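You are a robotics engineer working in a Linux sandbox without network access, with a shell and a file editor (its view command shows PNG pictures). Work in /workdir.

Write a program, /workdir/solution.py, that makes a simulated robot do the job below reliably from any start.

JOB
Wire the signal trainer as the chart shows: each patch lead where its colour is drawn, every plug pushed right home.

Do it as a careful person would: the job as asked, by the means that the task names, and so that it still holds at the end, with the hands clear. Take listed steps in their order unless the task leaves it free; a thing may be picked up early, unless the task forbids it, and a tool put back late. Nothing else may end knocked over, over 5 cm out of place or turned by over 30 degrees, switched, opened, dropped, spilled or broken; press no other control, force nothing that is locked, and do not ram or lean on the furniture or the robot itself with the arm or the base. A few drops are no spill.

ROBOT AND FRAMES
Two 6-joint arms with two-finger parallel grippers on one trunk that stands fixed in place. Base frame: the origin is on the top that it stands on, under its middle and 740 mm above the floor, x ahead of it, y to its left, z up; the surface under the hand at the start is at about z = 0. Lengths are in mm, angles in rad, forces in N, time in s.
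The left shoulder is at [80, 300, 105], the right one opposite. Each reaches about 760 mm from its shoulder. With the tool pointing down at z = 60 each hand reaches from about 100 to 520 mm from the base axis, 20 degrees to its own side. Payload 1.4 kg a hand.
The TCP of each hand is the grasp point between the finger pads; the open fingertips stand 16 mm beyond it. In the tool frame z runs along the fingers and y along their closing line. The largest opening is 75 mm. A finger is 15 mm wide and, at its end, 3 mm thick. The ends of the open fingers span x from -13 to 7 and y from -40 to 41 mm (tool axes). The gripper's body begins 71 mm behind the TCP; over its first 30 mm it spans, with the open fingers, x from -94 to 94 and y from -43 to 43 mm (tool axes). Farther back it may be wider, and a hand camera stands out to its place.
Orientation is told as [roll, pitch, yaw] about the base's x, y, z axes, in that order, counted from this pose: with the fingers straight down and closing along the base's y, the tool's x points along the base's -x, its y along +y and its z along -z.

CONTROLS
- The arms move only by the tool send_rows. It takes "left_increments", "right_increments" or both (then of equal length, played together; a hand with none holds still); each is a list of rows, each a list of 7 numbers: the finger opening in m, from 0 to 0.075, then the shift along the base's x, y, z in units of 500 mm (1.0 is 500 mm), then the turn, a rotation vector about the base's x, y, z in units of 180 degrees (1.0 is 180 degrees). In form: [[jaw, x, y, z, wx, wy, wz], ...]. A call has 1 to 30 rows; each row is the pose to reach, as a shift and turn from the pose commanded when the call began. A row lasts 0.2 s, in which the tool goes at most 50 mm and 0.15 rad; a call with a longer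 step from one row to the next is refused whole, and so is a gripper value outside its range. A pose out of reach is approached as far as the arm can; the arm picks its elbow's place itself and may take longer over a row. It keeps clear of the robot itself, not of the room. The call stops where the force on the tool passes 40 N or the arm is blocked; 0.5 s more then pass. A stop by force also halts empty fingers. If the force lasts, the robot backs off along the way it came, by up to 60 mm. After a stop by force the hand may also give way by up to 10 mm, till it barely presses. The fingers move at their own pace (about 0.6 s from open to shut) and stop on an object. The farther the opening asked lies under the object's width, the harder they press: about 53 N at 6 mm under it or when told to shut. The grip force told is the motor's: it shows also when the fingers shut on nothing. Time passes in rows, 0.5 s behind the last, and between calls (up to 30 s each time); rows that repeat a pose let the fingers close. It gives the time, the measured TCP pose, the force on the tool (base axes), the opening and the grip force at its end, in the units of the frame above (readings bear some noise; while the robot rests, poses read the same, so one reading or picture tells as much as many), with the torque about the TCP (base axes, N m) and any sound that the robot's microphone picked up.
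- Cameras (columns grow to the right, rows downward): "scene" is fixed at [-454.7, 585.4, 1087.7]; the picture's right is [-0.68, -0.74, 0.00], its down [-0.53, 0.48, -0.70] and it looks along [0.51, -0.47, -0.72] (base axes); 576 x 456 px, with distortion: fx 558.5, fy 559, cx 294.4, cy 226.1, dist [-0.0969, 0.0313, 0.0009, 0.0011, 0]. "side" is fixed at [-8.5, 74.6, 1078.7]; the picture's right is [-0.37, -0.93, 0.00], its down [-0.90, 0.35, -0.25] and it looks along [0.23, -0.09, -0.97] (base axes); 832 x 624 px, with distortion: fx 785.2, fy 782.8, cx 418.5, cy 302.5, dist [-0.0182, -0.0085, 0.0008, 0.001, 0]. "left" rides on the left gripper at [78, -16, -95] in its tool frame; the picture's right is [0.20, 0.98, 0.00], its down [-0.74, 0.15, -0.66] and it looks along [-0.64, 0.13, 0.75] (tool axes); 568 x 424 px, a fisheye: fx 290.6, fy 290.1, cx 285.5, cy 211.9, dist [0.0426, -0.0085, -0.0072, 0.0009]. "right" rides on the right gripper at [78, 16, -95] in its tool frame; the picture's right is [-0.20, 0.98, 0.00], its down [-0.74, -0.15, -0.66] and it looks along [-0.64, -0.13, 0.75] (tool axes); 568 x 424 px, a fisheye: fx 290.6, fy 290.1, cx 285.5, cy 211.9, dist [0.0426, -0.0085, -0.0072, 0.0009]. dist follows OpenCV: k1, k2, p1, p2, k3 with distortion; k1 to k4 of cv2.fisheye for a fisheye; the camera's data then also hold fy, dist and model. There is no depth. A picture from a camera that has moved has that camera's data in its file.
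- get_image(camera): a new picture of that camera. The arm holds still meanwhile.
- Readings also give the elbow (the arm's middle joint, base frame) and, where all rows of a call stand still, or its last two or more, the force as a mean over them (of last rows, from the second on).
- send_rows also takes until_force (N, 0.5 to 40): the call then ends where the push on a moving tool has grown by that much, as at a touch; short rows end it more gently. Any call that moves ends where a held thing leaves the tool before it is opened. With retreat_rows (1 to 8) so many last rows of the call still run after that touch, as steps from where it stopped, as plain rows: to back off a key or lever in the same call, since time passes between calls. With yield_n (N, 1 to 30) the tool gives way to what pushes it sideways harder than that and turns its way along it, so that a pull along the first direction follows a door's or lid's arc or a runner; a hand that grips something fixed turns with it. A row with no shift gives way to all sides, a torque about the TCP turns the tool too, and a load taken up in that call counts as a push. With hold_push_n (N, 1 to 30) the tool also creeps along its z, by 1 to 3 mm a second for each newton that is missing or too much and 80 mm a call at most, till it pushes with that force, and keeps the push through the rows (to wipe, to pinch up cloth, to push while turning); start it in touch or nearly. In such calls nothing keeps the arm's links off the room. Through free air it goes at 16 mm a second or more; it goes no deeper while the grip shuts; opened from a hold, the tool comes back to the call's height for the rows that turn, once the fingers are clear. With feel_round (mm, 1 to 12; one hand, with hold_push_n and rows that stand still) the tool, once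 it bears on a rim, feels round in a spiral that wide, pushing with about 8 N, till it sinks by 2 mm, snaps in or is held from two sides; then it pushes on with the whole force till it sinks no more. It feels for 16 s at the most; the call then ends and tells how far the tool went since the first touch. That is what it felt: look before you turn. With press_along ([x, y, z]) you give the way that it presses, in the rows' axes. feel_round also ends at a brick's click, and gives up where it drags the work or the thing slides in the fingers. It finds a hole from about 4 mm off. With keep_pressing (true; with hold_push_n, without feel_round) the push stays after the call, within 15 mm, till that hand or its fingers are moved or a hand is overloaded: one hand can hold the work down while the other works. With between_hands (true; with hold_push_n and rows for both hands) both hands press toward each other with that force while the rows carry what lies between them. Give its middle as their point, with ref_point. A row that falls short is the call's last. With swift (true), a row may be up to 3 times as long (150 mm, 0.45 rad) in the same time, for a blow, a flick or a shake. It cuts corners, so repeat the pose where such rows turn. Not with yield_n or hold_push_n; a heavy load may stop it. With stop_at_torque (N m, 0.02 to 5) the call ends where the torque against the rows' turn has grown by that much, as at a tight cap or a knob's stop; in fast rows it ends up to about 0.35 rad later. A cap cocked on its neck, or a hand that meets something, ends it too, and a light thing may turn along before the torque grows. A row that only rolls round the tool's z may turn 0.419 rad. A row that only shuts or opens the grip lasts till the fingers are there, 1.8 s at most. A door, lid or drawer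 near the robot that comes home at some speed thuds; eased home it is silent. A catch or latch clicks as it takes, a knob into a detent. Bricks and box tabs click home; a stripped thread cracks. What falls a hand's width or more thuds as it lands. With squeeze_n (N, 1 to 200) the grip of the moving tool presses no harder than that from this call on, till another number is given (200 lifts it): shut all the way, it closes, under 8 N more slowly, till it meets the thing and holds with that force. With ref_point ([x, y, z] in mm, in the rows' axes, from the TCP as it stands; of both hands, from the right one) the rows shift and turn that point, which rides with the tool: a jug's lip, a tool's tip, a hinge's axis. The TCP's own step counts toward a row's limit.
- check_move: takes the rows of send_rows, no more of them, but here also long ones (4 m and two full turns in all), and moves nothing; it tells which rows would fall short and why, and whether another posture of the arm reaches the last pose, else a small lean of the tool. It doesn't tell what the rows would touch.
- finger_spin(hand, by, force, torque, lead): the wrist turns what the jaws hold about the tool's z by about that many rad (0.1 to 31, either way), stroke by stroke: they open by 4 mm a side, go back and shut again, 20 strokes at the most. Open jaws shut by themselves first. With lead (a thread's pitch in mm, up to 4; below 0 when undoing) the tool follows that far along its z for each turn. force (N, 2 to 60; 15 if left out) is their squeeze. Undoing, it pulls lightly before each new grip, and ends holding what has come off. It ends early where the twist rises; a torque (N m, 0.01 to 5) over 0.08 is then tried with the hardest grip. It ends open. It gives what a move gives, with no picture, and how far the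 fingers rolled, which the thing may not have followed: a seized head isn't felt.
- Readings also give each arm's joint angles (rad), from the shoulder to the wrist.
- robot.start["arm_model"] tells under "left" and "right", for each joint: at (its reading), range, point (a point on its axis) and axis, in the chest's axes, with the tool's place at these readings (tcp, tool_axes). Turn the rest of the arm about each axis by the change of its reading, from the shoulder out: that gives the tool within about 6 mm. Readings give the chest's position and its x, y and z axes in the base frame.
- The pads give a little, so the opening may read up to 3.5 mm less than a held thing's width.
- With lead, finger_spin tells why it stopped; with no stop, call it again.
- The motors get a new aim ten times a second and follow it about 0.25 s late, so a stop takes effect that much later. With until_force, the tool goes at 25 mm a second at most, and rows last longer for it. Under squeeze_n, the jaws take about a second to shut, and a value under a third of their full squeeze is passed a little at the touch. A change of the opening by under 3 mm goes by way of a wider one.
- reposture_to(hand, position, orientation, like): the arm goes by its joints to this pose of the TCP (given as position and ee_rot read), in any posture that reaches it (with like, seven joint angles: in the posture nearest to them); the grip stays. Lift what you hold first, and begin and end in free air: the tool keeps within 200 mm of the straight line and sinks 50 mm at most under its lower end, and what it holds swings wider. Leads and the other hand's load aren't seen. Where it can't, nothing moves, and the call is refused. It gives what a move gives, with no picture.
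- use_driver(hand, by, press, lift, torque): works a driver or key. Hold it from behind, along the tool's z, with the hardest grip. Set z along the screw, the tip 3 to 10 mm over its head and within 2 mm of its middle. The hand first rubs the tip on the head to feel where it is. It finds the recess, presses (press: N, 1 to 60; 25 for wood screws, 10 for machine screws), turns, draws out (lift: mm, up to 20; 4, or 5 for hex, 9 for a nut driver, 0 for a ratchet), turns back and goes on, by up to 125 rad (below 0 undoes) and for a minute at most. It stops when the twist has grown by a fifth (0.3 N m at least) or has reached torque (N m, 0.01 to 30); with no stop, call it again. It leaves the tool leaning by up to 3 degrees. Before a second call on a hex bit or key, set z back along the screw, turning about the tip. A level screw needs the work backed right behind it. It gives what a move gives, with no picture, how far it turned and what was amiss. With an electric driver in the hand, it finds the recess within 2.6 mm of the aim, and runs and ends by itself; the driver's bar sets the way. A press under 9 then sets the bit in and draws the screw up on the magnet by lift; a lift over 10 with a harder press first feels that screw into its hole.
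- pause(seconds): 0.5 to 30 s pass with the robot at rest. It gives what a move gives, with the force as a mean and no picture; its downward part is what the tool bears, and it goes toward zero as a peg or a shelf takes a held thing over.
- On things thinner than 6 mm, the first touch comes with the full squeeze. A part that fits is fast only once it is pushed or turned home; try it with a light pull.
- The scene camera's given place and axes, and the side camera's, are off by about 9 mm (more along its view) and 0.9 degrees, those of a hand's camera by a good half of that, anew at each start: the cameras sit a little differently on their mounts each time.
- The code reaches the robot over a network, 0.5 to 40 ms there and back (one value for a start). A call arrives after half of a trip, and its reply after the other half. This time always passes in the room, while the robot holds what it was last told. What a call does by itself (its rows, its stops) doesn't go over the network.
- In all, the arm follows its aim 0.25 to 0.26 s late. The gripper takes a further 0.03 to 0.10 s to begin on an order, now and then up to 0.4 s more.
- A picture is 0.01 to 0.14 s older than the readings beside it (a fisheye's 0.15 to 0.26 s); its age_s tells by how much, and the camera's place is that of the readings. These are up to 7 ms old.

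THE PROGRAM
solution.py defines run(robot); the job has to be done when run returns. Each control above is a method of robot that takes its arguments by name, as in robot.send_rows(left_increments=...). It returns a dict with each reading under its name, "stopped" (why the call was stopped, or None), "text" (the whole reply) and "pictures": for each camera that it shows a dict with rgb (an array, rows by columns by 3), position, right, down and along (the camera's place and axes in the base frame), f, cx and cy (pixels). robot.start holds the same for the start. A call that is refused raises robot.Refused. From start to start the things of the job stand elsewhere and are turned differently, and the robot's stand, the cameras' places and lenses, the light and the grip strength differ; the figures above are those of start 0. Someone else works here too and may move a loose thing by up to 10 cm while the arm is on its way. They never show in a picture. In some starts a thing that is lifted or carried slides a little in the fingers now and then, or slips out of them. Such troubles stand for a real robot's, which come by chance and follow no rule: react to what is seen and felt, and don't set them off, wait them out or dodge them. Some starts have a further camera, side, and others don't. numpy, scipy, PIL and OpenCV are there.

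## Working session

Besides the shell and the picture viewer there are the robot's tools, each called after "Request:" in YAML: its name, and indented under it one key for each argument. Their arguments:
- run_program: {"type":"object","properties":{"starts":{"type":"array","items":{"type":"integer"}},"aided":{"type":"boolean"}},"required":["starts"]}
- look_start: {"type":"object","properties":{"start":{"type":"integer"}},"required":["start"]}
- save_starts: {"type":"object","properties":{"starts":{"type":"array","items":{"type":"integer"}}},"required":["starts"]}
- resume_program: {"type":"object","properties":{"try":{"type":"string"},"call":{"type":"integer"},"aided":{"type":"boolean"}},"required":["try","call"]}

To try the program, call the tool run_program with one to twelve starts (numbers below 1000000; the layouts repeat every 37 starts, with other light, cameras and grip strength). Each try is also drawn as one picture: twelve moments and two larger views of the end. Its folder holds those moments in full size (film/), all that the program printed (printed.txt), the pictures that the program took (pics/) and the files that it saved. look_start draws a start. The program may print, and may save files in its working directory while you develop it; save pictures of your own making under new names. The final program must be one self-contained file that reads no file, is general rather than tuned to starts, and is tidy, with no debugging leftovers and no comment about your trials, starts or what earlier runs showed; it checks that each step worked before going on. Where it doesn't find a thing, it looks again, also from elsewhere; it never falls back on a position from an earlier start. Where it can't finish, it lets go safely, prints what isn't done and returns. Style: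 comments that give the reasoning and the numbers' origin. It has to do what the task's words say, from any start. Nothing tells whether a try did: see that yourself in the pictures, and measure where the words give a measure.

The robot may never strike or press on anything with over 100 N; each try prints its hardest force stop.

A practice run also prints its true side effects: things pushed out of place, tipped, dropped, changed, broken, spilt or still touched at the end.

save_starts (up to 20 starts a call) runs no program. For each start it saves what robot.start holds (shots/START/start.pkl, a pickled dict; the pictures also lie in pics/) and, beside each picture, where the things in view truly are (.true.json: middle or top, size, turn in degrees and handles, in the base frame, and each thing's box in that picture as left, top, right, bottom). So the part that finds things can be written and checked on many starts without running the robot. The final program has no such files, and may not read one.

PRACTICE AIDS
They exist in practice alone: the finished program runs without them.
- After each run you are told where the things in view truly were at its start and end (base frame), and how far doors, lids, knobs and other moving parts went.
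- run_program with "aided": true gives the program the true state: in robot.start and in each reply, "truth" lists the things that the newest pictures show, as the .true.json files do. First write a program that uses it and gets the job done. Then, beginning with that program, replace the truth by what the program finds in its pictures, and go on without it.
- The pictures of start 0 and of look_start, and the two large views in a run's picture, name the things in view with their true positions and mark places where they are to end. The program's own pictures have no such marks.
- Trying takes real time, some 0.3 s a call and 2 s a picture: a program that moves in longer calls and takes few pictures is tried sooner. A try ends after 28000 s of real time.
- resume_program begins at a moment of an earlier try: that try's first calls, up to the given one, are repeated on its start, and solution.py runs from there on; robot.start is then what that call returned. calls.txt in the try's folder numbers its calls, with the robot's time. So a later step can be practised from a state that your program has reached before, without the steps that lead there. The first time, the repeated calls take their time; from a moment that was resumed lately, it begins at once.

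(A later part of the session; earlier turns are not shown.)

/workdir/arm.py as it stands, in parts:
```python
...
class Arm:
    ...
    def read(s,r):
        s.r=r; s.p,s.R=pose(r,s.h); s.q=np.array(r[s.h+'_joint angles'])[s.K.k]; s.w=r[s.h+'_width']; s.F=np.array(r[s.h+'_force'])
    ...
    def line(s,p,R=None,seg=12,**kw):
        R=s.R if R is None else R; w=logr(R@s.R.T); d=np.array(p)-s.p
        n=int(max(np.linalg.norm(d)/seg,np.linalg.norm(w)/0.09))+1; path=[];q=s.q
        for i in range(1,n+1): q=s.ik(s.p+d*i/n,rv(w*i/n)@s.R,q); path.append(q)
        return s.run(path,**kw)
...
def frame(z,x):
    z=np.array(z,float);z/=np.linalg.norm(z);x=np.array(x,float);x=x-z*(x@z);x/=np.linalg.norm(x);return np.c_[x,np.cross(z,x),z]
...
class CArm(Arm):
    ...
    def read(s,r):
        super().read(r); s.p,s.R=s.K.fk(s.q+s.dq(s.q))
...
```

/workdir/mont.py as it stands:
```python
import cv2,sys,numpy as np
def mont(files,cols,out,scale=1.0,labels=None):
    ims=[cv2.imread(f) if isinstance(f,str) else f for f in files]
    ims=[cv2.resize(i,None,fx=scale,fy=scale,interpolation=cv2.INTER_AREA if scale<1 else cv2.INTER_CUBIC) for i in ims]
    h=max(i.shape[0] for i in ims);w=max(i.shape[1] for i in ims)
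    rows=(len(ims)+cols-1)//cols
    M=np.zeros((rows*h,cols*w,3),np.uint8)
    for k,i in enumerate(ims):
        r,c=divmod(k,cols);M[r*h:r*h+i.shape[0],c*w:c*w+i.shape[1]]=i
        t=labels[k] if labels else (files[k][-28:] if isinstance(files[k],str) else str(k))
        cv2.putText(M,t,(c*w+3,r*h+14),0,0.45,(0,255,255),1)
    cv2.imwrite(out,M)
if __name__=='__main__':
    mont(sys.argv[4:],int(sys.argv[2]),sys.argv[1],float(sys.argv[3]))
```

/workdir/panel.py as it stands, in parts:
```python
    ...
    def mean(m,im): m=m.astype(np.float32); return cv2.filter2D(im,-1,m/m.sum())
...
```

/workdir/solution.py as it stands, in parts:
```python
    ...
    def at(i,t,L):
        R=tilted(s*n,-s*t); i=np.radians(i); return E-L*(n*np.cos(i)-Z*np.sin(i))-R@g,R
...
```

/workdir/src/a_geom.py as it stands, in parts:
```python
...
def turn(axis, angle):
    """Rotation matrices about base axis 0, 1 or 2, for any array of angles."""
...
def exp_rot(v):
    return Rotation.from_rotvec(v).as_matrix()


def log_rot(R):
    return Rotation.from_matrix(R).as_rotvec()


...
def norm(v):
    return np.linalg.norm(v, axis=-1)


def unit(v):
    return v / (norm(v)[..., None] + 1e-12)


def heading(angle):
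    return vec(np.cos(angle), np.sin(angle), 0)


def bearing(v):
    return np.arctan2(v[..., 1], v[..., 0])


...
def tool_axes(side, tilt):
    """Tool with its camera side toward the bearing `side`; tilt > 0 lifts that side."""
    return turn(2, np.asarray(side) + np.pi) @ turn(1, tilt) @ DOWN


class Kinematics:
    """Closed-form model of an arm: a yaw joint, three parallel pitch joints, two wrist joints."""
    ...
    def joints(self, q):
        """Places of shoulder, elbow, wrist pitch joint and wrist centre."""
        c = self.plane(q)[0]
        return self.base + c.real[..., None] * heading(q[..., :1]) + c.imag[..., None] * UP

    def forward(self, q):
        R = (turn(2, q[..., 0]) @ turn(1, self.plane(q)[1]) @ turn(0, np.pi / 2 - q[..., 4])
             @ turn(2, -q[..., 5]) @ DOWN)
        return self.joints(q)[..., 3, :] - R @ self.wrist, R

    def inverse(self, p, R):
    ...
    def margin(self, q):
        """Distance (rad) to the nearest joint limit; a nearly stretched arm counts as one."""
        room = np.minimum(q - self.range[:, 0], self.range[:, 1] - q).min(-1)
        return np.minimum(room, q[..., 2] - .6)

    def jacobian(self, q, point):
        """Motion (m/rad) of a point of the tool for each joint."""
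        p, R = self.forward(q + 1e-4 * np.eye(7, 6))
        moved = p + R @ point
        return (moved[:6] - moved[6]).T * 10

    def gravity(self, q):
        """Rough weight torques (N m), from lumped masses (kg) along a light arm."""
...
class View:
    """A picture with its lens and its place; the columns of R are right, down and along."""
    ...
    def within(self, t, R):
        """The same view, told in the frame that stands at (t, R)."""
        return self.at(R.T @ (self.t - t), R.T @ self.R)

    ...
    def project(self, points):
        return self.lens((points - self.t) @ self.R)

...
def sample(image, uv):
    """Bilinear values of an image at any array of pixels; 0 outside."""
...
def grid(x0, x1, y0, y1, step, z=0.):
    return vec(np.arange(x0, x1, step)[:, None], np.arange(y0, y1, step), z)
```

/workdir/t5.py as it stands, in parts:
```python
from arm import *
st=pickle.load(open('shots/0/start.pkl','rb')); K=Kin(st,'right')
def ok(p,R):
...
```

```bash
cd /workdir; cat > src/b_arm.py <<'E'


# ---------------------------------------------------------------- one arm

STIFFNESS = np.array([80., 80., 80., 10., 10., 10.])        # of the joint servos, N m/rad
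PLAY = np.array([9., 15., 15., 14., 14., 12.]) * 1e-3       # friction torque over stiffness, rad
BACKLASH = np.array([2.5, .8, .2, .9, 2.4, .2]) * 1e-3      # of the gears behind the motors, rad
# Spread of what is calibrated: joint zeros (rad), sag under weight (rad/N m), and the
# camera's shift (mm) and turn (rad) on its mount.
SPREAD = np.array([.015, .01, .01, .035, .035, .035, 1e-9, .001, .001, .004, .003, 1e-9,
                   5, 5, 5, .007, .007, .007])
USUAL = np.array([0, 0, 0, 0, 0, 0, 0, .0005, .0005, .005, 0, 0, 0, 0, 0, 0, 0, 0])


class Arm:
    """Moves one arm in calibrated coordinates.

    A joint stays put until its aim is PLAY ahead of it, so every aim is given that lead in
    the direction in which the joint has to go. `lag` is the aim's present lead.
    """

    def __init__(self, robot, hand):
        self.robot, self.hand = robot, hand
        self.kin = Kinematics(robot.start, hand)
        self.errors = USUAL.copy()
        self.lag = np.zeros(6)
        self.jaw = robot.start[hand + '_width']
        self.white = np.ones(3)
        self.mount = View(robot.start['pictures'][hand]).within(*self.read_pose(robot.start))
        self.note(robot.start)

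    def read_pose(self, reply):
        return (np.array(reply[self.hand + '_position'], float),
                Rotation.from_euler('xyz', reply[self.hand + '_ee_rot']).as_matrix() @ DOWN)

    def note(self, reply):
        self.reply = reply
        self.q = self.kin.inverse(*self.read_pose(reply))
        self.width = reply[self.hand + '_width']
        self.force = np.array(reply[self.hand + '_force'])

    def bend(self, q, errors):
        return errors[:6] + errors[6:12] * self.kin.gravity(q)

    def place(self, q, lag=0., errors=None):
        """Where the tool truly is at the motor angles q."""
        errors = self.errors if errors is None else errors
        return self.kin.forward(q + self.bend(q, errors) - BACKLASH * np.clip(lag / PLAY, -1, 1))

    @property
    def pose(self):
        return self.place(self.q, self.lag)

    def solve(self, p, R):
        q = self.kin.inverse(p, R)
        return q - self.bend(q, self.errors)

    def camera(self, errors=None):
        """The camera's calibrated place in the tool frame."""
        errors = self.errors if errors is None else errors
        return self.mount.t + errors[12:15], exp_rot(errors[15:]) @ self.mount.R

    def view(self, picture, q, lag):
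        (p, R), (t, M) = self.place(q, lag), self.camera()
        view = View(picture, p + R @ t, R @ M)
        view.arm, view.q, view.lag, view.width = self, q, lag, self.width
        return view

    def look(self):
        picture = self.robot.get_image(camera=self.hand)['pictures'][self.hand]
        return self.view(picture, self.q.copy(), self.lag.copy())

    def send(self, aims, hold=1, touching=False, **options):
        """Plays joint aims as rows; returns why the call was stopped, or None."""
        before, aims = self.q, np.array([self.q + self.lag, *aims, *[aims[-1]] * hold])
        p, R = self.kin.forward(aims)
        rows = np.c_[np.full(len(aims) - 1, self.jaw / 1000), (p[1:] - p[0]) / 500,
                     log_rot(R[1:] @ R[0].T) / np.pi]
        self.note(self.robot.send_rows(**{self.hand + '_increments': rows.tolist()}, **options))
        self.lag = aims[-1] - self.q
        if self.reply['stopped']:
            self.lag = np.zeros(6)          # a stop sets the aim to where the arm is
        elif not touching:
            # A joint that has travelled trails by its whole play, whatever was believed before.
            last = aims[-1] - aims[-2 - hold]
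            travelled = (abs(self.q - before) > .02) & (abs(last) > .004)
            self.lag = np.where(travelled, PLAY * np.sign(last), np.clip(self.lag, -PLAY, PLAY))
        return self.reply['stopped']

    def play(self, aims, step=35., hold=1, **options):
        """Sends aims in rows of at most `step` mm and 0.11 rad, in as many calls as it takes."""
        rows, last = [], self.q + self.lag
        for aim in aims:
            p, R = self.kin.forward(np.linspace(last, aim, 9))
            n = int(8 * max(norm(np.diff(p, axis=0)).max() / step,
                            norm(log_rot(R[1:] @ inv(R[:-1]))).max() / .11)) + 1
            rows += list(np.linspace(last, aim, n + 1)[1:])
            last = aim
        while len(rows) > 30 - hold:
            if self.send(rows[:25], hold=0, **options):
                return self.reply['stopped']
            rows = rows[25:]
        return self.send(rows, hold=hold, **options)

    def follow(self, path, **options):
        """Takes the joints through the given motor angles."""
        q, lag, aims = self.q, self.lag, []
        for goal in path:
            moves = abs(goal - q) > .0015
            q, lag = np.where(moves, goal, q), np.where(moves, PLAY * np.sign(goal - q), lag)
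            aims.append(q + lag)
        return self.play(aims, **options)

    def straight(self, p, R=None, pitch=12.):
        """Motor angles along the straight way to a pose."""
        p0, R0 = self.pose
        w = np.zeros(3) if R is None else log_rot(R @ R0.T)
        part = np.linspace(0, 1, int(max(norm(p - p0) / pitch, norm(w) / .09)) + 2)[1:, None]
        return self.solve(p0 + part * (p - p0), exp_rot(part * w) @ R0) + BACKLASH * np.clip(self.lag / PLAY, -1, 1)

    def glide(self, p, R=None, **options):
        return self.follow(self.straight(p, R), **options)

    def pushing(self, p, R, force, point):
        """The aim at which the soft joints hold a pose while the tool's `point` exerts `force`."""
        q = self.solve(p, R)
        return q + self.kin.jacobian(q, point).T @ force / STIFFNESS

    def grip(self, opening, **options):
        self.jaw = opening
        return self.send([self.q + self.lag], hold=0, touching=True, **options)
E
cat > src/c_panel.py <<'E'


# ---------------------------------------------------------------- the trainer's panel

# The trainer's frame stands on the table under the middle of the controller's row of sockets,
# x toward the chart, y to the left. Its sizes were measured with the calibrated hand cameras.
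TOP = 51.
CASE = np.array([[-129., -143.5, 0.], [38.5, 143.5, TOP]])
SOCKETS = np.array([[0, 122.5 - 35 * i, TOP] for i in range(8)]
                   + [[-66.9, y, TOP] for y in (114, 76, 19, -19, -76, -114)])
LABELS = ['24 V', 'IN 1', 'IN 2', 'OUT 1', 'OUT 2', 'OUT 3', 'COM 1', 'COM 2',
          'MOTOR +', 'MOTOR -', 'SENSOR +', 'SENSOR -', 'LAMP +', 'LAMP -']
COLLARS = 'rggyyykkrkrkrk'
COLLAR_RADIUS = 7.1
# How a collar darkens the white panel, as a direction in log RGB.
COLLAR_TINTS = {'r': (.13, .7, .7), 'g': (.72, .36, .6), 'y': (.02, .2, .98), 'k': (.58, .58, .58)}


def collar_maps(plan, step):
    """For each collar colour, how much each spot of a plan view looks like such a socket."""
    plan = np.log(plan.astype(np.float32) + 12)
    n = int(13 / step) + 1
    x, y = np.mgrid[-n:n + 1, -n:n + 1] * step
    r, contrast = np.hypot(x, y), []
    for k in range(6):
        sector = np.cos(np.arctan2(y, x) - k * np.pi / 3) > .8
        inner, outer = sector & (r > 2.9) & (r < 6.7), sector & (r > 9.3) & (r < 12.5)
        contrast.append(cv2.filter2D(plan, -1, outer / outer.sum() - inner / inner.sum()))
    contrast = np.array(contrast)
    all_round = np.clip(np.sort(contrast[..., 2], 0)[:3].mean(0) / .45, 0, 1)
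    tint = unit(np.median(contrast, 0))
    return {k: (all_round * np.clip(1 - norm(tint - v) / .55, 0, 1)).astype(np.float32)
            for k, v in COLLAR_TINTS.items()}


def search_panel(view, area, step, yaws):
    """Best (score, x, y, yaw) of the socket pattern within area = (x0, x1, y0, y1)."""
    spots = grid(*area, step, TOP)
    maps = {k: cv2.dilate(m, np.ones((int(6 / step),) * 2))
            for k, m in collar_maps(sample(view.rgb, view.project(spots)), step).items()}
    best = (0., 0., 0., 0.)
    for yaw in yaws:
        shifts = np.round(SOCKETS @ turn(2, yaw).T / step).astype(int)
        total = sum(np.roll(maps[k], -s[:2], (0, 1)) for s, k in zip(shifts, COLLARS))
        i = np.unravel_index(cv2.blur(total, (3, 3)).argmax(), total.shape)
        best = max(best, (total[i], *spots[i][:2], yaw))
    return best


def resect(view, points, pixels, scale, shift=25., twist=.08):
    """The view moved so that the points fall on the pixels; errors over `scale` px count less."""
    def moved(x):
        return view.at(view.t + x[:3] * shift, exp_rot(x[3:] * twist) @ view.R)

    def misfit(x):
        e = moved(x).project(points) - pixels
        size = norm(e)[:, None] / scale + 1e-9
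        return np.r_[(e * np.sqrt(np.log1p(size * size)) / size).ravel() * 2 / scale, x]
    return moved(least_squares(misfit, np.zeros(6)).x)


def collar_centres(view, span):
    """Pixels of the collars whose rims are found within `span` mm of where `view` expects them."""
    out = heading(np.arange(32) * np.pi / 16)
    radii = COLLAR_RADIUS + np.arange(-span - 1, span + 1.01, .25)
    blue = sample(view.rgb[..., 2].astype(np.float32),
                  view.project(SOCKETS[:, None, None] + out[:, None] * radii[:, None]))
    slope = 4 * ndimage.gaussian_filter1d(np.log(blue + 40), 1.6, order=1, mode='nearest')[..., 4:-4]
    peak = slope.argmax(2)
    inner = np.clip(peak, 1, slope.shape[2] - 2)
    a, b, c = (np.take_along_axis(slope, (inner + j)[..., None], 2)[..., 0] for j in (-1, 0, 1))
    rim = radii[4:-4][inner] + .25 * np.clip(.5 * (a - c) / (a - 2 * b + c - 1e-9), -1, 1) - COLLAR_RADIUS
    model, found = out + UP, {}
    for i, seen in enumerate((peak == inner) & (b > .1)):
        weight = seen * 1.
        for scale in (1.5, 1, .6, .4, .3):
            x = np.linalg.lstsq(np.vstack([model * weight[:, None], UP]), np.r_[rim[i] * weight, 0], rcond=None)[0]
            weight = seen / (1 + ((rim[i] - model @ x) / scale) ** 2)
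        if (seen & (abs(rim[i] - model @ x) < .4)).sum() >= 20 and abs(x[2]) < .9:
            found[i] = view.project(SOCKETS[i] + x * [1, 1, 0])
    return found


def find_collars(view, reach):
    """Socket numbers and pixels, from a view (in the trainer's frame) up to `reach` mm off."""
    score, x, y, yaw = search_panel(view, (-100 - reach, 30 + reach, -150 - reach, 150 + reach), 1.,
                                    np.arange(-8, 8.1, 2) * DEG)
    if score < 2:
        return {}
    view = view.within(vec(x, y, 0), turn(2, yaw))
    spots = grid(-95, 30, -150, 150, 1., TOP)
    maps, found = collar_maps(sample(view.rgb, view.project(spots)), 1.), {}
    for i, k in enumerate(COLLARS):
        near = maps[k] * (norm(spots - SOCKETS[i]) < 12)
        if near.max() > .25:
            found[i] = view.project(spots[near > .9 * near.max()].mean(0))
    for scale, span in ((4., 3), (.7, 2)):
        if len(found) >= 4:
            view = resect(view, SOCKETS[list(found)], np.array(list(found.values())), scale)
            found = collar_centres(view, span)
    return {i: uv for i, uv in found.items() if norm(view.project(SOCKETS[i]) - uv) < 1.}
E
cat > src/d_plug.py <<'E'


# ---------------------------------------------------------------- seeing plugs

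# A plug's frame lies in the middle of its square body, x toward the pin's tip.
HALF_BODY = np.array([13., 6., 6.])
ROUNDING = 1.5
TIP = 30.
# Shares of red, green and blue under white balance, and how far from them a pixel may lie.
HUES = {'red': ((.66, .18, .16), .36), 'yellow': ((.485, .40, .115), .26),
        'blue': ((.175, .29, .535), .22), 'green': ((.215, .49, .295), .16),
        'white': ((.333, .333, .333), .055), 'black': ((.333, .333, .333), .11)}
TABLE_HUE = np.array([.30, .366, .334])


def smooth(image, sigma):
    return cv2.GaussianBlur(image, (0, 0), sigma)


def ramp(x, zero, one):
    return np.clip((x - zero) / (one - zero), 0, 1)


def colour_layers(view, colour):
    """Layers: how well a pixel fits a lead's colour, then its shade and two hue measures."""
    rgb = smooth(view.rgb.astype(np.float32), .6) / view.arm.white.astype(np.float32) + 1.5
    hue, shade = rgb / rgb.sum(-1, keepdims=True), np.log(rgb.mean(-1))
    centre, reach = HUES[colour]
    fits = ramp(norm(hue - centre), reach, .3 * reach)
    if colour in ('white', 'black'):
        # Shade is judged against the table nearby, which evens out shadows and exposure.
        table = (norm(hue - TABLE_HUE) < .022)[::4, ::4].astype(np.float32)
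        usual = (shade[::4, ::4] * table).sum() / table.sum() if table.sum() > 200 else np.percentile(shade, 85) - .5
        level = (smooth(shade[::4, ::4] * table, 5) + .02 * usual) / (smooth(table, 5) + .02)
        above = shade - cv2.resize(level, shade.shape[::-1])
        fits = fits * (ramp(above, -.25, .2) if colour == 'white' else ramp(above, -.25, -.75))
    return np.dstack([fits, shade / .4, (hue[..., 1] - hue[..., 0]) / .066,
                      (hue[..., 1] - hue[..., 2]) / .1]).astype(np.float32)


def plug_axes(x):
    """x: middle (3), bearing of the pin, its dip, roll about it."""
    return turn(2, x[..., 3]) @ turn(1, x[..., 4]) @ turn(0, x[..., 5])


def plug_fit(view, layers, middle, axes, blur):
    """(support, length) of the outlines of plugs at many poses: support / length is 1 at best.

    The outline of the body and the sleeve behind it must part the lead's colour from other
    colours; the bare pin must differ from what lies beside it and beyond its tip.
    """
    ray = unit(middle - view.t)[:, None]
    edges = inv(axes)
    across = np.cross(ray, edges)
    seen, across = norm(across), unit(across)
    corner = (np.sign(across @ axes) * (1 - np.eye(3)) * (HALF_BODY - ROUNDING)) @ edges + ROUNDING * across
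    which = [0] * 5 + [1, 1, 2, 2]
    along = edges[:, which] * np.array([-10, -5, 0, 5, 10, -3.3, 3.3, -3.3, 3.3])[:, None]
    axis, side = edges[:, :1], across[:, :1]
    along = np.concatenate([along, axis * np.array([-16., -19.5, -25.])[:, None]], 1)
    rim = np.concatenate([corner[:, which], side * np.array([3.7, 2.8, 1.8])[:, None]], 1)
    out = across[:, which + [0] * 3]
    depth = np.minimum(blur, np.r_[[9.] * 9, 3.7, 2.8, 1.8])[:, None]
    points = [along + s * (rim + d * out) for s in (1, -1) for d in (-depth, blur)]
    fits = sample(layers, view.project(middle[:, None] + np.array(points)))[..., 0]
    weight = seen[:, which + [0] * 3] * np.r_[[5.] * 9, 3, 3, 3]
    support = ((fits[0] - fits[1] + fits[2] - fits[3]) * weight).sum(1)

    onward = np.cross(side, ray)
    pin = axis * np.array([19., 22.5, 26., TIP - 1])[:, None]
    pin[:, 3:] -= onward * (blur - .6)
    beyond = axis * (TIP - 1) + onward * (blur + 1)
    points = np.concatenate([pin - .7 * side, pin + .7 * side, pin - (2.5 + blur) * side,
                             pin + (2.5 + blur) * side, beyond], 1)
    f = sample(layers, view.project(middle[:, None] + points))[..., 1:]
    f, beyond = f[:, :16].reshape(-1, 4, 4, 3), f[:, 16]

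    def differs(a, b):
        return np.tanh(norm(a - b))
    stands_out = (np.minimum(differs(f[:, :2], f[:, 2:3]), differs(f[:, :2], f[:, 3:])).mean(1)
                  * ramp(norm(f[:, :2, :, 1:]).mean(1), 2., 1.))
    ends = np.minimum(differs(beyond, f[:, 2, 3]), differs(beyond, f[:, 3, 3]))
    support += stands_out @ [6., 6., 6., 12.] - 12 * ends
    return support, 2 * weight.sum(1) + 30


def optimise(score, x, spread, rounds=14, size=240):
    """Cross-entropy search; score(population, blur) is asked with ever sharper outlines."""
    random = np.random.default_rng(0)
    shape = np.diag(spread)
    for blur in np.geomspace(2.5, .7, rounds):
        population = x + random.standard_normal((size, len(x))) @ shape
        best = population[np.argsort(-score(population, blur))[:size // 8]]
        cov = .7 * (best - x).T @ (best - x) / len(best) + .3 * shape.T @ shape
        x, shape = best.mean(0), np.linalg.cholesky(cov + 1e-12 * np.eye(len(x))).T
    return x


def fit_plug(sights, x, spread, trust):
    """Refines a plug's pose x in (view, layers) pairs; `trust` is how far x may plausibly be off.

    Returns the pose and how well it fits each view.
    """
    def fits(population, blur):
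        return np.array([plug_fit(v, layers, population[:, :3], plug_axes(population), blur)
                         for v, layers in sights])

    def score(population, blur):
        support, length = np.swapaxes(fits(population, blur), 0, 1)
        return (support - .3 * length).sum(0) - 2 * (((population - x) / trust) ** 2).sum(1)
    best = optimise(score, x, spread)
    support, length = fits(best[None], 1.5)[..., 0].T
    return best, support / length


def plug_blobs(view, layers, area, z):
    """Middles and bearings of plug-sized patches of the colour, supposing that they lie at z."""
    spots = grid(*area, 1., z)
    mask = (sample(layers, view.project(spots))[..., 0] > .5) & (unit(view.t - spots)[..., 2] > .45)
    disc = cv2.getStructuringElement(cv2.MORPH_ELLIPSE, (9, 9))
    mask = cv2.morphologyEx(cv2.morphologyEx(mask.astype(np.uint8), cv2.MORPH_CLOSE, np.ones((2, 2))),
                            cv2.MORPH_OPEN, disc)
    labels, blobs = ndimage.label(mask)[0], []
    for i, box in enumerate(ndimage.find_objects(labels)):
        points = spots[box][labels[box] == i + 1]
        if 150 < len(points) < 1600:
            blobs.append((points.mean(0), bearing(np.linalg.eigh(np.cov(points.T))[1][:, 2])))
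    return blobs
E
cat > build.py <<'E'
import glob,sys
def source(): return ''.join(open(f).read() for f in sorted(glob.glob('/workdir/src/*.py')))
if __name__=='__main__': open('/workdir/solution.py','w').write(source())
E
cat > dev.py <<'E'
import glob,pickle,os,json,time
for _f in sorted(glob.glob('/workdir/src/*.py')): exec(compile(open(_f).read(),_f,'exec'))
np.set_printoptions(precision=1,suppress=True,linewidth=170)
from mont import mont
class Fake:
    def __init__(s,start): s.start=start
def draw_plug(im,view,x,k=1,o=(0,0),col=(255,0,255)):
    A=plug_axes(x); P=lambda p:tuple(np.round(((view.project(x[:3]+A@np.array(p,float))-o+.5)*k-.5)*16).astype(int).tolist())
    for a in(-1,1):
        for b in(-1,1):
            for p,q in(((-13,6*a,6*b),(13,6*a,6*b)),((13*a,-6,6*b),(13*a,6,6*b)),((13*a,6*b,-6),(13*a,6*b,6))): cv2.line(im,P(p),P(q),col,1,cv2.LINE_AA,4)
    cv2.circle(im,P((TIP,0,0)),32,col,-1,cv2.LINE_AA,4)
def crop_plug(view,x,k=3,r=45):
    o=np.round(view.project(x[:3]+plug_axes(x)[:,0]*6)).astype(int)-r; im=cv2.warpAffine(view.rgb,np.array([[1.,0,-o[0]],[0,1,-o[1]]]),(2*r,2*r)); im=cv2.resize(im,None,fx=k,fy=k,interpolation=cv2.INTER_CUBIC); draw_plug(im,view,x,k,o); return im[...,::-1]
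E
cat > t9.py <<'E'
from dev import *
for s in(0,1,7,13):
    D=pickle.load(open(f'runs/010_start{s}/cal.pkl','rb')); t=D['t']*[1,1,0];R=turn(2,D['yaw']); t0=time.time()
    print(s,[len(find_collars(View(v[-1]).within(t,R),60)) for v in D['v']],time.time()-t0)
    print(search_panel(View(D['start']['pictures']['scene']),(100,560,-760,460),2.,np.arange(-30,30.1,1.5)*DEG),t,D['yaw'])
E
python3 t9.py
```

```text
0 [7, 11, 9, 9, 13, 10, 7, 11, 14, 12, 13, 12, 14, 8, 6, 9, 10, 14, 12, 13, 9, 10, 6, 6, 12, 12, 13, 12, 10, 12, 9, 10] 6.6475746631622314
(np.float32(10.980281), np.float64(366.0), np.float64(-32.0), np.float64(0.0)) [368. -32.   0.] 0.008726646259971648
1 [8, 10, 8, 6, 8, 10, 6, 10, 11, 13, 10, 13, 9, 11, 7, 8, 10, 12, 14, 14, 8, 10, 5, 9, 11, 11, 12, 13, 13, 11, 9, 9] 6.528159856796265
(np.float32(11.6593685), np.float64(430.0), np.float64(-64.0), np.float64(0.0)) [434. -64.   0.] 0.008726646259971648
7 [6, 12, 8, 8, 8, 13, 10, 11, 6, 8, 9, 10, 10, 10, 8, 10] 3.197794198989868
(np.float32(9.442594), np.float64(400.0), np.float64(-370.0), np.float64(0.026179938779914945)) [ 402. -372.    0.] 0.008726646259971648
13 [8, 10, 10, 11, 9, 11, 13, 11, 11, 11, 6, 6, 10, 11, 12, 10] 3.2984273433685303
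(np.float32(10.623059), np.float64(386.0), np.float64(-422.0), np.float64(-0.026179938779914945)) [ 388. -422.    0.] -0.017453292519943295
```

```bash
cd /workdir; cat > t9.py <<'E'
from dev import *
def hand_points(w,side):
    h=w/2;P=[]
    for s in(1,-1):
        P+=[(7,s*(h+3),16),(-5,s*(h+3),16),(7,s*(h+9),-15),(-27,s*(h+7),-10),(7,s*(h+28),-58),(-50,s*(h+15),-35),(-95,s*(h+10),-60),(-94,s*43,-71),(7,s*43,-71),(-94,s*43,-100),(7,s*43,-100),(-145,s*30,-140),(-145,s*30,-195),(-10,s*33,-195)]
    P+=[(83,side*17,-101),(45,side*8,-100)]
    return np.array(P,float)
ims=[]
for s,h,c in((1,'right','scene'),(4,'right','scene'),(3,'right','scene'),(5,'left','scene'),(0,'left','side'),(7,'right','scene')):
    d=pickle.load(open(f'shots/{s}/start.pkl','rb')); A=Arm(Fake(d),h); v=View(d['pictures'][c]); p,R=A.read_pose(d)
    uv=v.project(p+hand_points(75,1 if h=='right' else -1)@R.T); o=np.round(v.project(p+R@[-30,0,-90])).astype(int)-110;k=2.6
    im=cv2.resize(cv2.warpAffine(v.rgb,np.array([[1.,0,-o[0]],[0,1,-o[1]]]),(220,220)),None,fx=k,fy=k,interpolation=cv2.INTER_CUBIC)
    im=(255*(im/255.)**.55).astype(np.uint8)
    for i,x in enumerate(uv): cv2.circle(im,tuple(((x-o)*k).astype(int).tolist()),2,(255,0,0) if i<14 else (255,255,0),-1)
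    ims.append(im[...,::-1])
mont(ims,3,'v/a.png')
E
python3 t9.py
```

```text
(no output)
```

View /workdir/v/a.png

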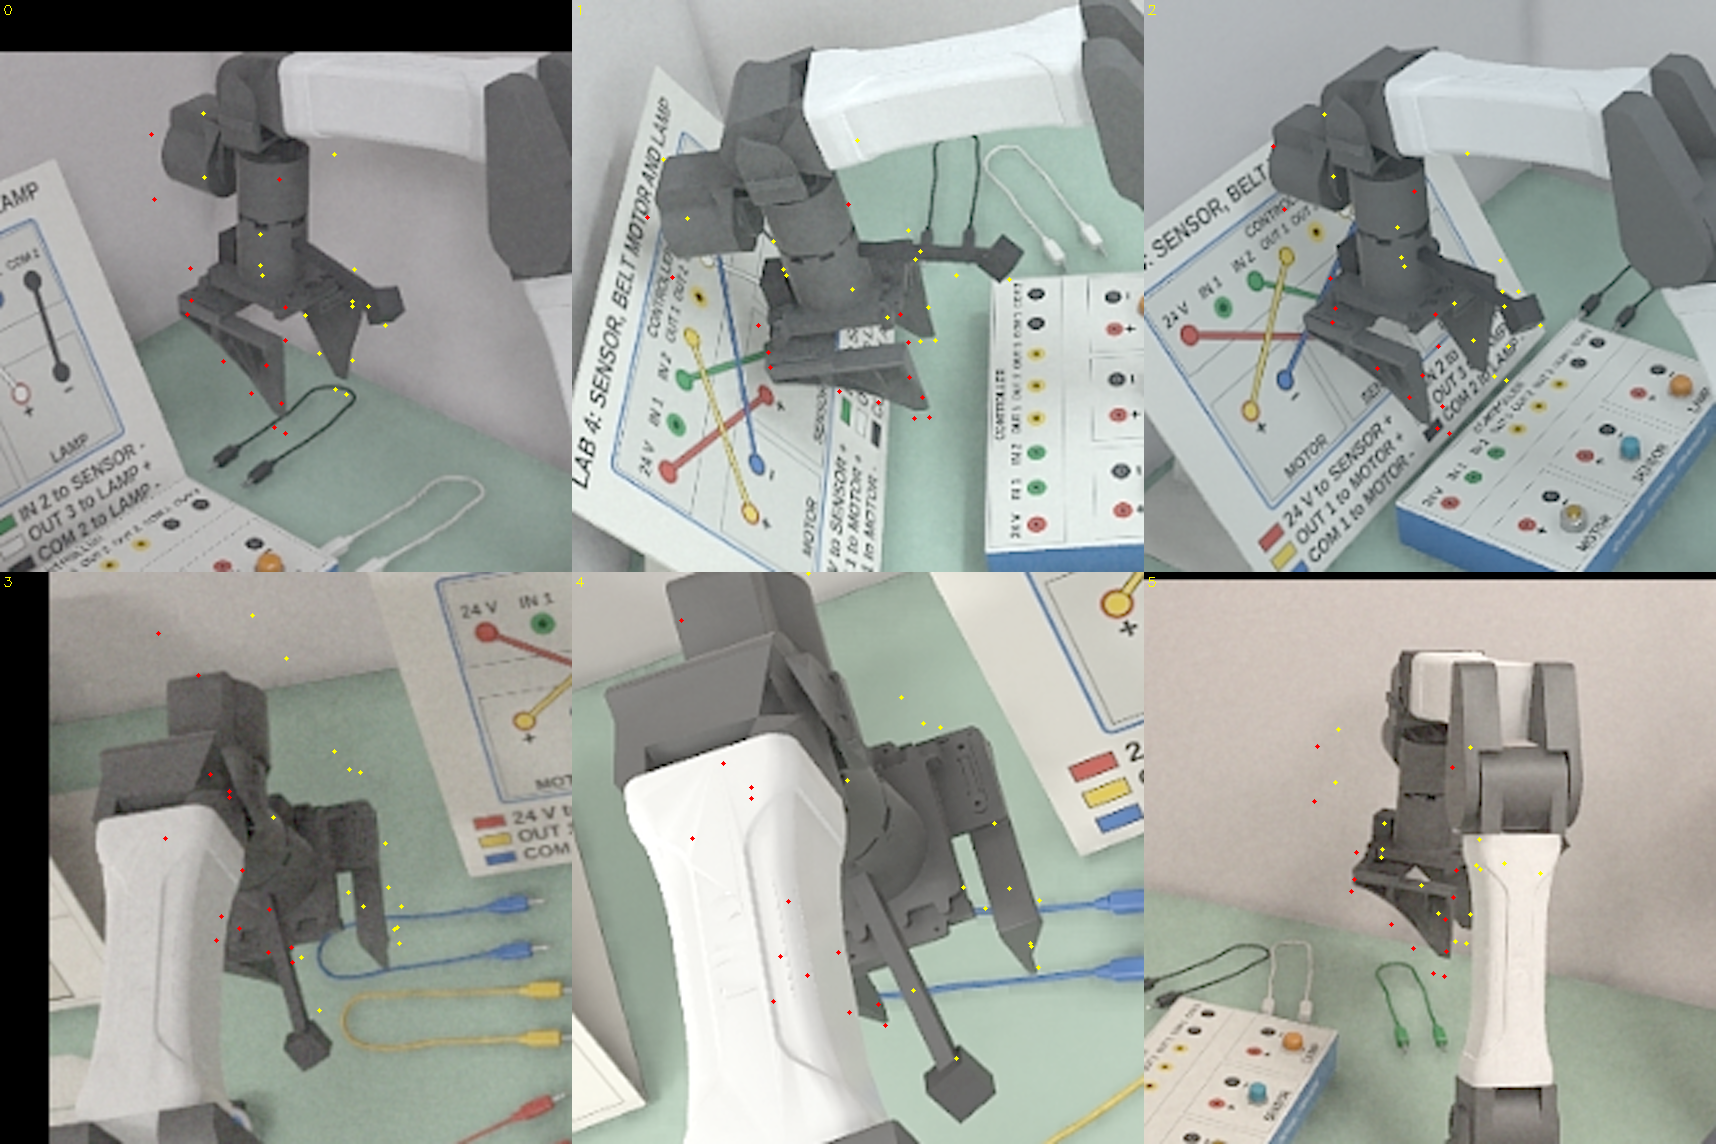

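```bash
cd /workdir; cat > solution.py <<'E'
import sys
sys.path.insert(0,'/workdir')
from dev import *
def run(robot):
    A=Arm(robot,'left'); rng=np.random.default_rng(0); out=[]
    while len(out)<400:
        p=vec(rng.uniform(60,300),rng.uniform(0,300),rng.choice([12,60,120])); R=tool_axes(bearing(A.kin.base-p)+rng.uniform(-110,110)*DEG,rng.uniform(-50,30)*DEG)
        q=A.kin.inverse(p,R)
        if A.kin.margin(q)<.03 or norm(p-A.kin.base)<150: continue
        P,Q=A.kin.forward(np.linspace(A.q,q,9))
        rows=np.c_[np.full(8,.03),(P[1:]-P[0])/500,log_rot(Q[1:]@Q[0].T)/np.pi]
        r=robot.check_move(left_increments=rows.tolist()); out.append((q,r['text']))
    pickle.dump(out,open('cm.pkl','wb'))
E
```

```text
(no output)
```

Request:
run_program:
  starts: [0]

```text
start 0: the program ran to its end; ended at 5 s after 400 calls; force stops 0; side effects: none; picture: runs/012_start0/film.png
truly, at the start (base frame, mm): red patch lead middle [176.0, 173.0, 3.0]; red banana plug middle [140.0, 76.0, 6.0], turned -105.0 degrees; red banana plug middle [179.0, 69.0, 6.0], turned -107.0 degrees; green patch lead middle [174.0, -263.0, 3.0]; green banana plug middle [128.0, -171.0, 6.0], turned -65.0 degrees; green banana plug middle [166.0, -160.0, 6.0], turned -74.0 degrees; yellow patch lead middle [316.0, 271.0, 3.0]; yellow banana plug middle [323.0, 168.0, 6.0], turned -59.0 degrees; yellow banana plug middle [362.0, 178.0, 6.0], turned -78.0 degrees; white patch lead middle [393.0, -386.0, 4.0]; white banana plug middle [339.0, -294.0, 6.0], turned -90.0 degrees; white banana plug middle [378.0, -286.0, 6.0], turned 125.0 degrees; blue patch lead middle [456.0, 305.0, 3.0]; blue banana plug middle [407.0, 214.0, 6.0], turned -110.0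 degrees; blue banana plug middle [445.0, 202.0, 6.0], turned -102.0 degrees; black patch lead middle [447.0, -365.0, 4.0]
truly, at the end (base frame, mm): red patch lead middle [176.0, 173.0, 3.0]; red banana plug middle [140.0, 76.0, 6.0], turned -105.0 degrees; red banana plug middle [179.0, 69.0, 6.0], turned -107.0 degrees; green patch lead middle [174.0, -263.0, 3.0]; green banana plug middle [128.0, -171.0, 6.0], turned -65.0 degrees; green banana plug middle [166.0, -160.0, 6.0], turned -74.0 degrees; yellow patch lead middle [316.0, 271.0, 3.0]; yellow banana plug middle [323.0, 168.0, 6.0], turned -59.0 degrees; yellow banana plug middle [362.0, 178.0, 6.0], turned -78.0 degrees; white patch lead middle [393.0, -386.0, 4.0]; white banana plug middle [339.0, -294.0, 6.0], turned -90.0 degrees; white banana plug middle [378.0, -286.0, 6.0], turned 125.0 degrees; blue patch lead middle [456.0, 305.0, 3.0]; blue banana plug middle [407.0, 214.0, 6.0], turned -110.0 degrees; blue banana plug middle [445.0, 202.0, 6.0], turned -102.0 degrees; black patch lead middle [447.0, -365.0, 4.0]
```

```bash
cd /workdir; cat > t9.py <<'E'
from dev import *
import collections,re
out=pickle.load(open('runs/012_start0/cm.pkl','rb')); A=Arm(Fake(pickle.load(open('shots/0/start.pkl','rb'))),'left')
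for k,n in collections.Counter(re.sub(r'-?[\d.]+','#',t)[:230] for q,t in out).most_common(6): print(n,k)
def seg(P,a,b):
    u=np.clip((P-a)@(b-a)/((b-a)@(b-a)),0,1); return norm(P-a-u[...,None]*(b-a))
rows=[]
for q,t in out:
    p,R=A.kin.forward(q); J=A.kin.joints(q); cam=p+R@[83,-17,-101]
    body=p+np.array([(x,y,z) for x in(-94,-44,7) for y in(-43,43) for z in(-65,-100)]+[(0,0,10)])@R.T
    rows.append([('row 8' in t.lower() or 'rows' in t.lower() and '8' in t) and 'meet' in t,seg(cam,J[0],J[1]),seg(cam,A.kin.base,A.kin.base+[0,0,105]),seg(body,J[0],J[1]).min(),norm(cam[:2]),norm(body[:,:2]).min(),seg(cam,J[1],J[2]),norm(J[3,:2]-A.kin.base[:2]),J[3,2],q[2]*100,q[3]*100])
rows=np.array(rows); bad=rows[:,0]>0
print(bad.sum()); print(rows[bad][:30,1:].round()); print(np.percentile(rows[~bad,1:],[0,2,10],axis=0).round())
print([t for q,t in out if 'meet' in t][:2])
E
python3 t9.py
```

```text
357 every row is in reach
25 left hand would fall short: row # (row #: the arm would meet the robot's body; short by # mm and # rad; no clear posture reaches the last pose from here; it does with the tool turned by [#, #, #] rad about the base axes)
7 left hand would fall short: row # (row #: the arm would meet the robot's body; short by # mm and # rad; no clear posture reaches the last pose from here)
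7 left hand would fall short: row #, # (row #: the arm would meet the robot's body; short by # mm and # rad; no clear posture reaches the last pose from here; it does with the tool turned by [#, #, #] rad about the base axes)
3 left hand would fall short: row # (row #: joint # at its end (# is at the shoulder); short by # mm and # rad; another posture of the arm reaches the last pose)
1 left hand would fall short: row # (row #: joint # at its end (# is at the shoulder); short by # mm and # rad; no clear posture reaches the last pose from here; it does with the tool turned by [#, #, #] rad about the base axes)
32
[[150. 162.  74. 206. 279. 196.  99. 292. 228. 149.]
 [128. 142.  83. 273.  89. 202. 147. 232. 244. 113.]
 [241. 303. 205. 140.  29. 166. 289. 262. 184. 130.]
 [226. 247. 186.  77.  37. 193. 265. 230. 208. 102.]
 [ 51.  61.  90. 345. 299. 179.  82. 279. 241. 116.]
 [174. 187.  90. 122. 141. 171. 164. 150. 261.  90.]
 [116. 136. 182. 185.   4. 188. 231. 231. 228.  76.]
 [236. 247. 189.  64.  90. 210. 247. 171. 238.  53.]
 [ 51.  61.  80. 327. 161. 176.  68. 280. 240. 126.]
 [211. 231. 170. 115.  39. 216. 215. 263. 216. 109.]
 [107.  90.  59. 219. 177. 206.  90. 162. 289.  70.]
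 [164. 184. 217. 124.  57. 189. 286. 183. 216.  73.]
 [ 35.  49. 110. 288. 280. 179. 137. 231. 252.  93.]
 [ 60.  75. 115. 287. 242. 190. 130. 214. 268.  56.]
 [159. 262. 185. 119.  34. 128. 329. 262. 161. 150.]
 [ 37.  53. 104. 300. 288. 164.  78. 282. 242. 110.]
 [176. 195. 234. 149.  46. 190. 299. 184. 214.  62.]
 [261. 280. 211.  69.  13. 215. 266. 270. 198. 106.]
 [200. 212. 184. 113.  19. 202. 238. 176. 244.  41.]
 [164. 246. 171. 137.  17. 137. 292. 259. 179. 146.]
 [210. 238. 223. 157.  23. 186. 320. 177. 197.  90.]
 [175. 169. 170. 138.  41. 196. 186. 153. 279. -10.]
 [129. 140. 159. 169.  40. 193. 202. 179. 257.  40.]
 [185. 212. 143. 162.  55. 166. 219. 195. 230. 108.]
 [ 59.  72.  64. 342. 204. 201. 107. 219. 262.  95.]
 [182. 252. 207.  70.  58. 156. 343. 208. 171. 129.]
 [206. 240. 161. 181.  46. 178. 221. 282. 203. 132.]
 [ 60.  69.  59. 237. 212. 197.  85. 219. 267.  94.]
 [228. 245. 210. 199.  24. 202. 279. 183. 218.  74.]
 [ 57.  71.  76. 315. 163. 198. 116. 219. 262.  86.]]
[[ 13.  25.  54.  26.  16. 116.  34. 135. 137. -14.]
 [ 63.  80.  80.  55.  55. 133. 105. 143. 153.  33.]
 [ 94. 118. 106. 115.  94. 152. 154. 161. 175.  70.]]
["left hand would fall short: row 8 (row 8: the arm would meet the robot's body; short by 7.0 mm and 0.035 rad; no clear posture reaches the last pose from here)", "left hand would fall short: row 8 (row 8: the arm would meet the robot's body; short by 8.0 mm and 0.07 rad; no clear posture reaches the last pose from here; it does with the tool turned by [0.454, 0.209, -0.175] rad about the base axes)"]
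```

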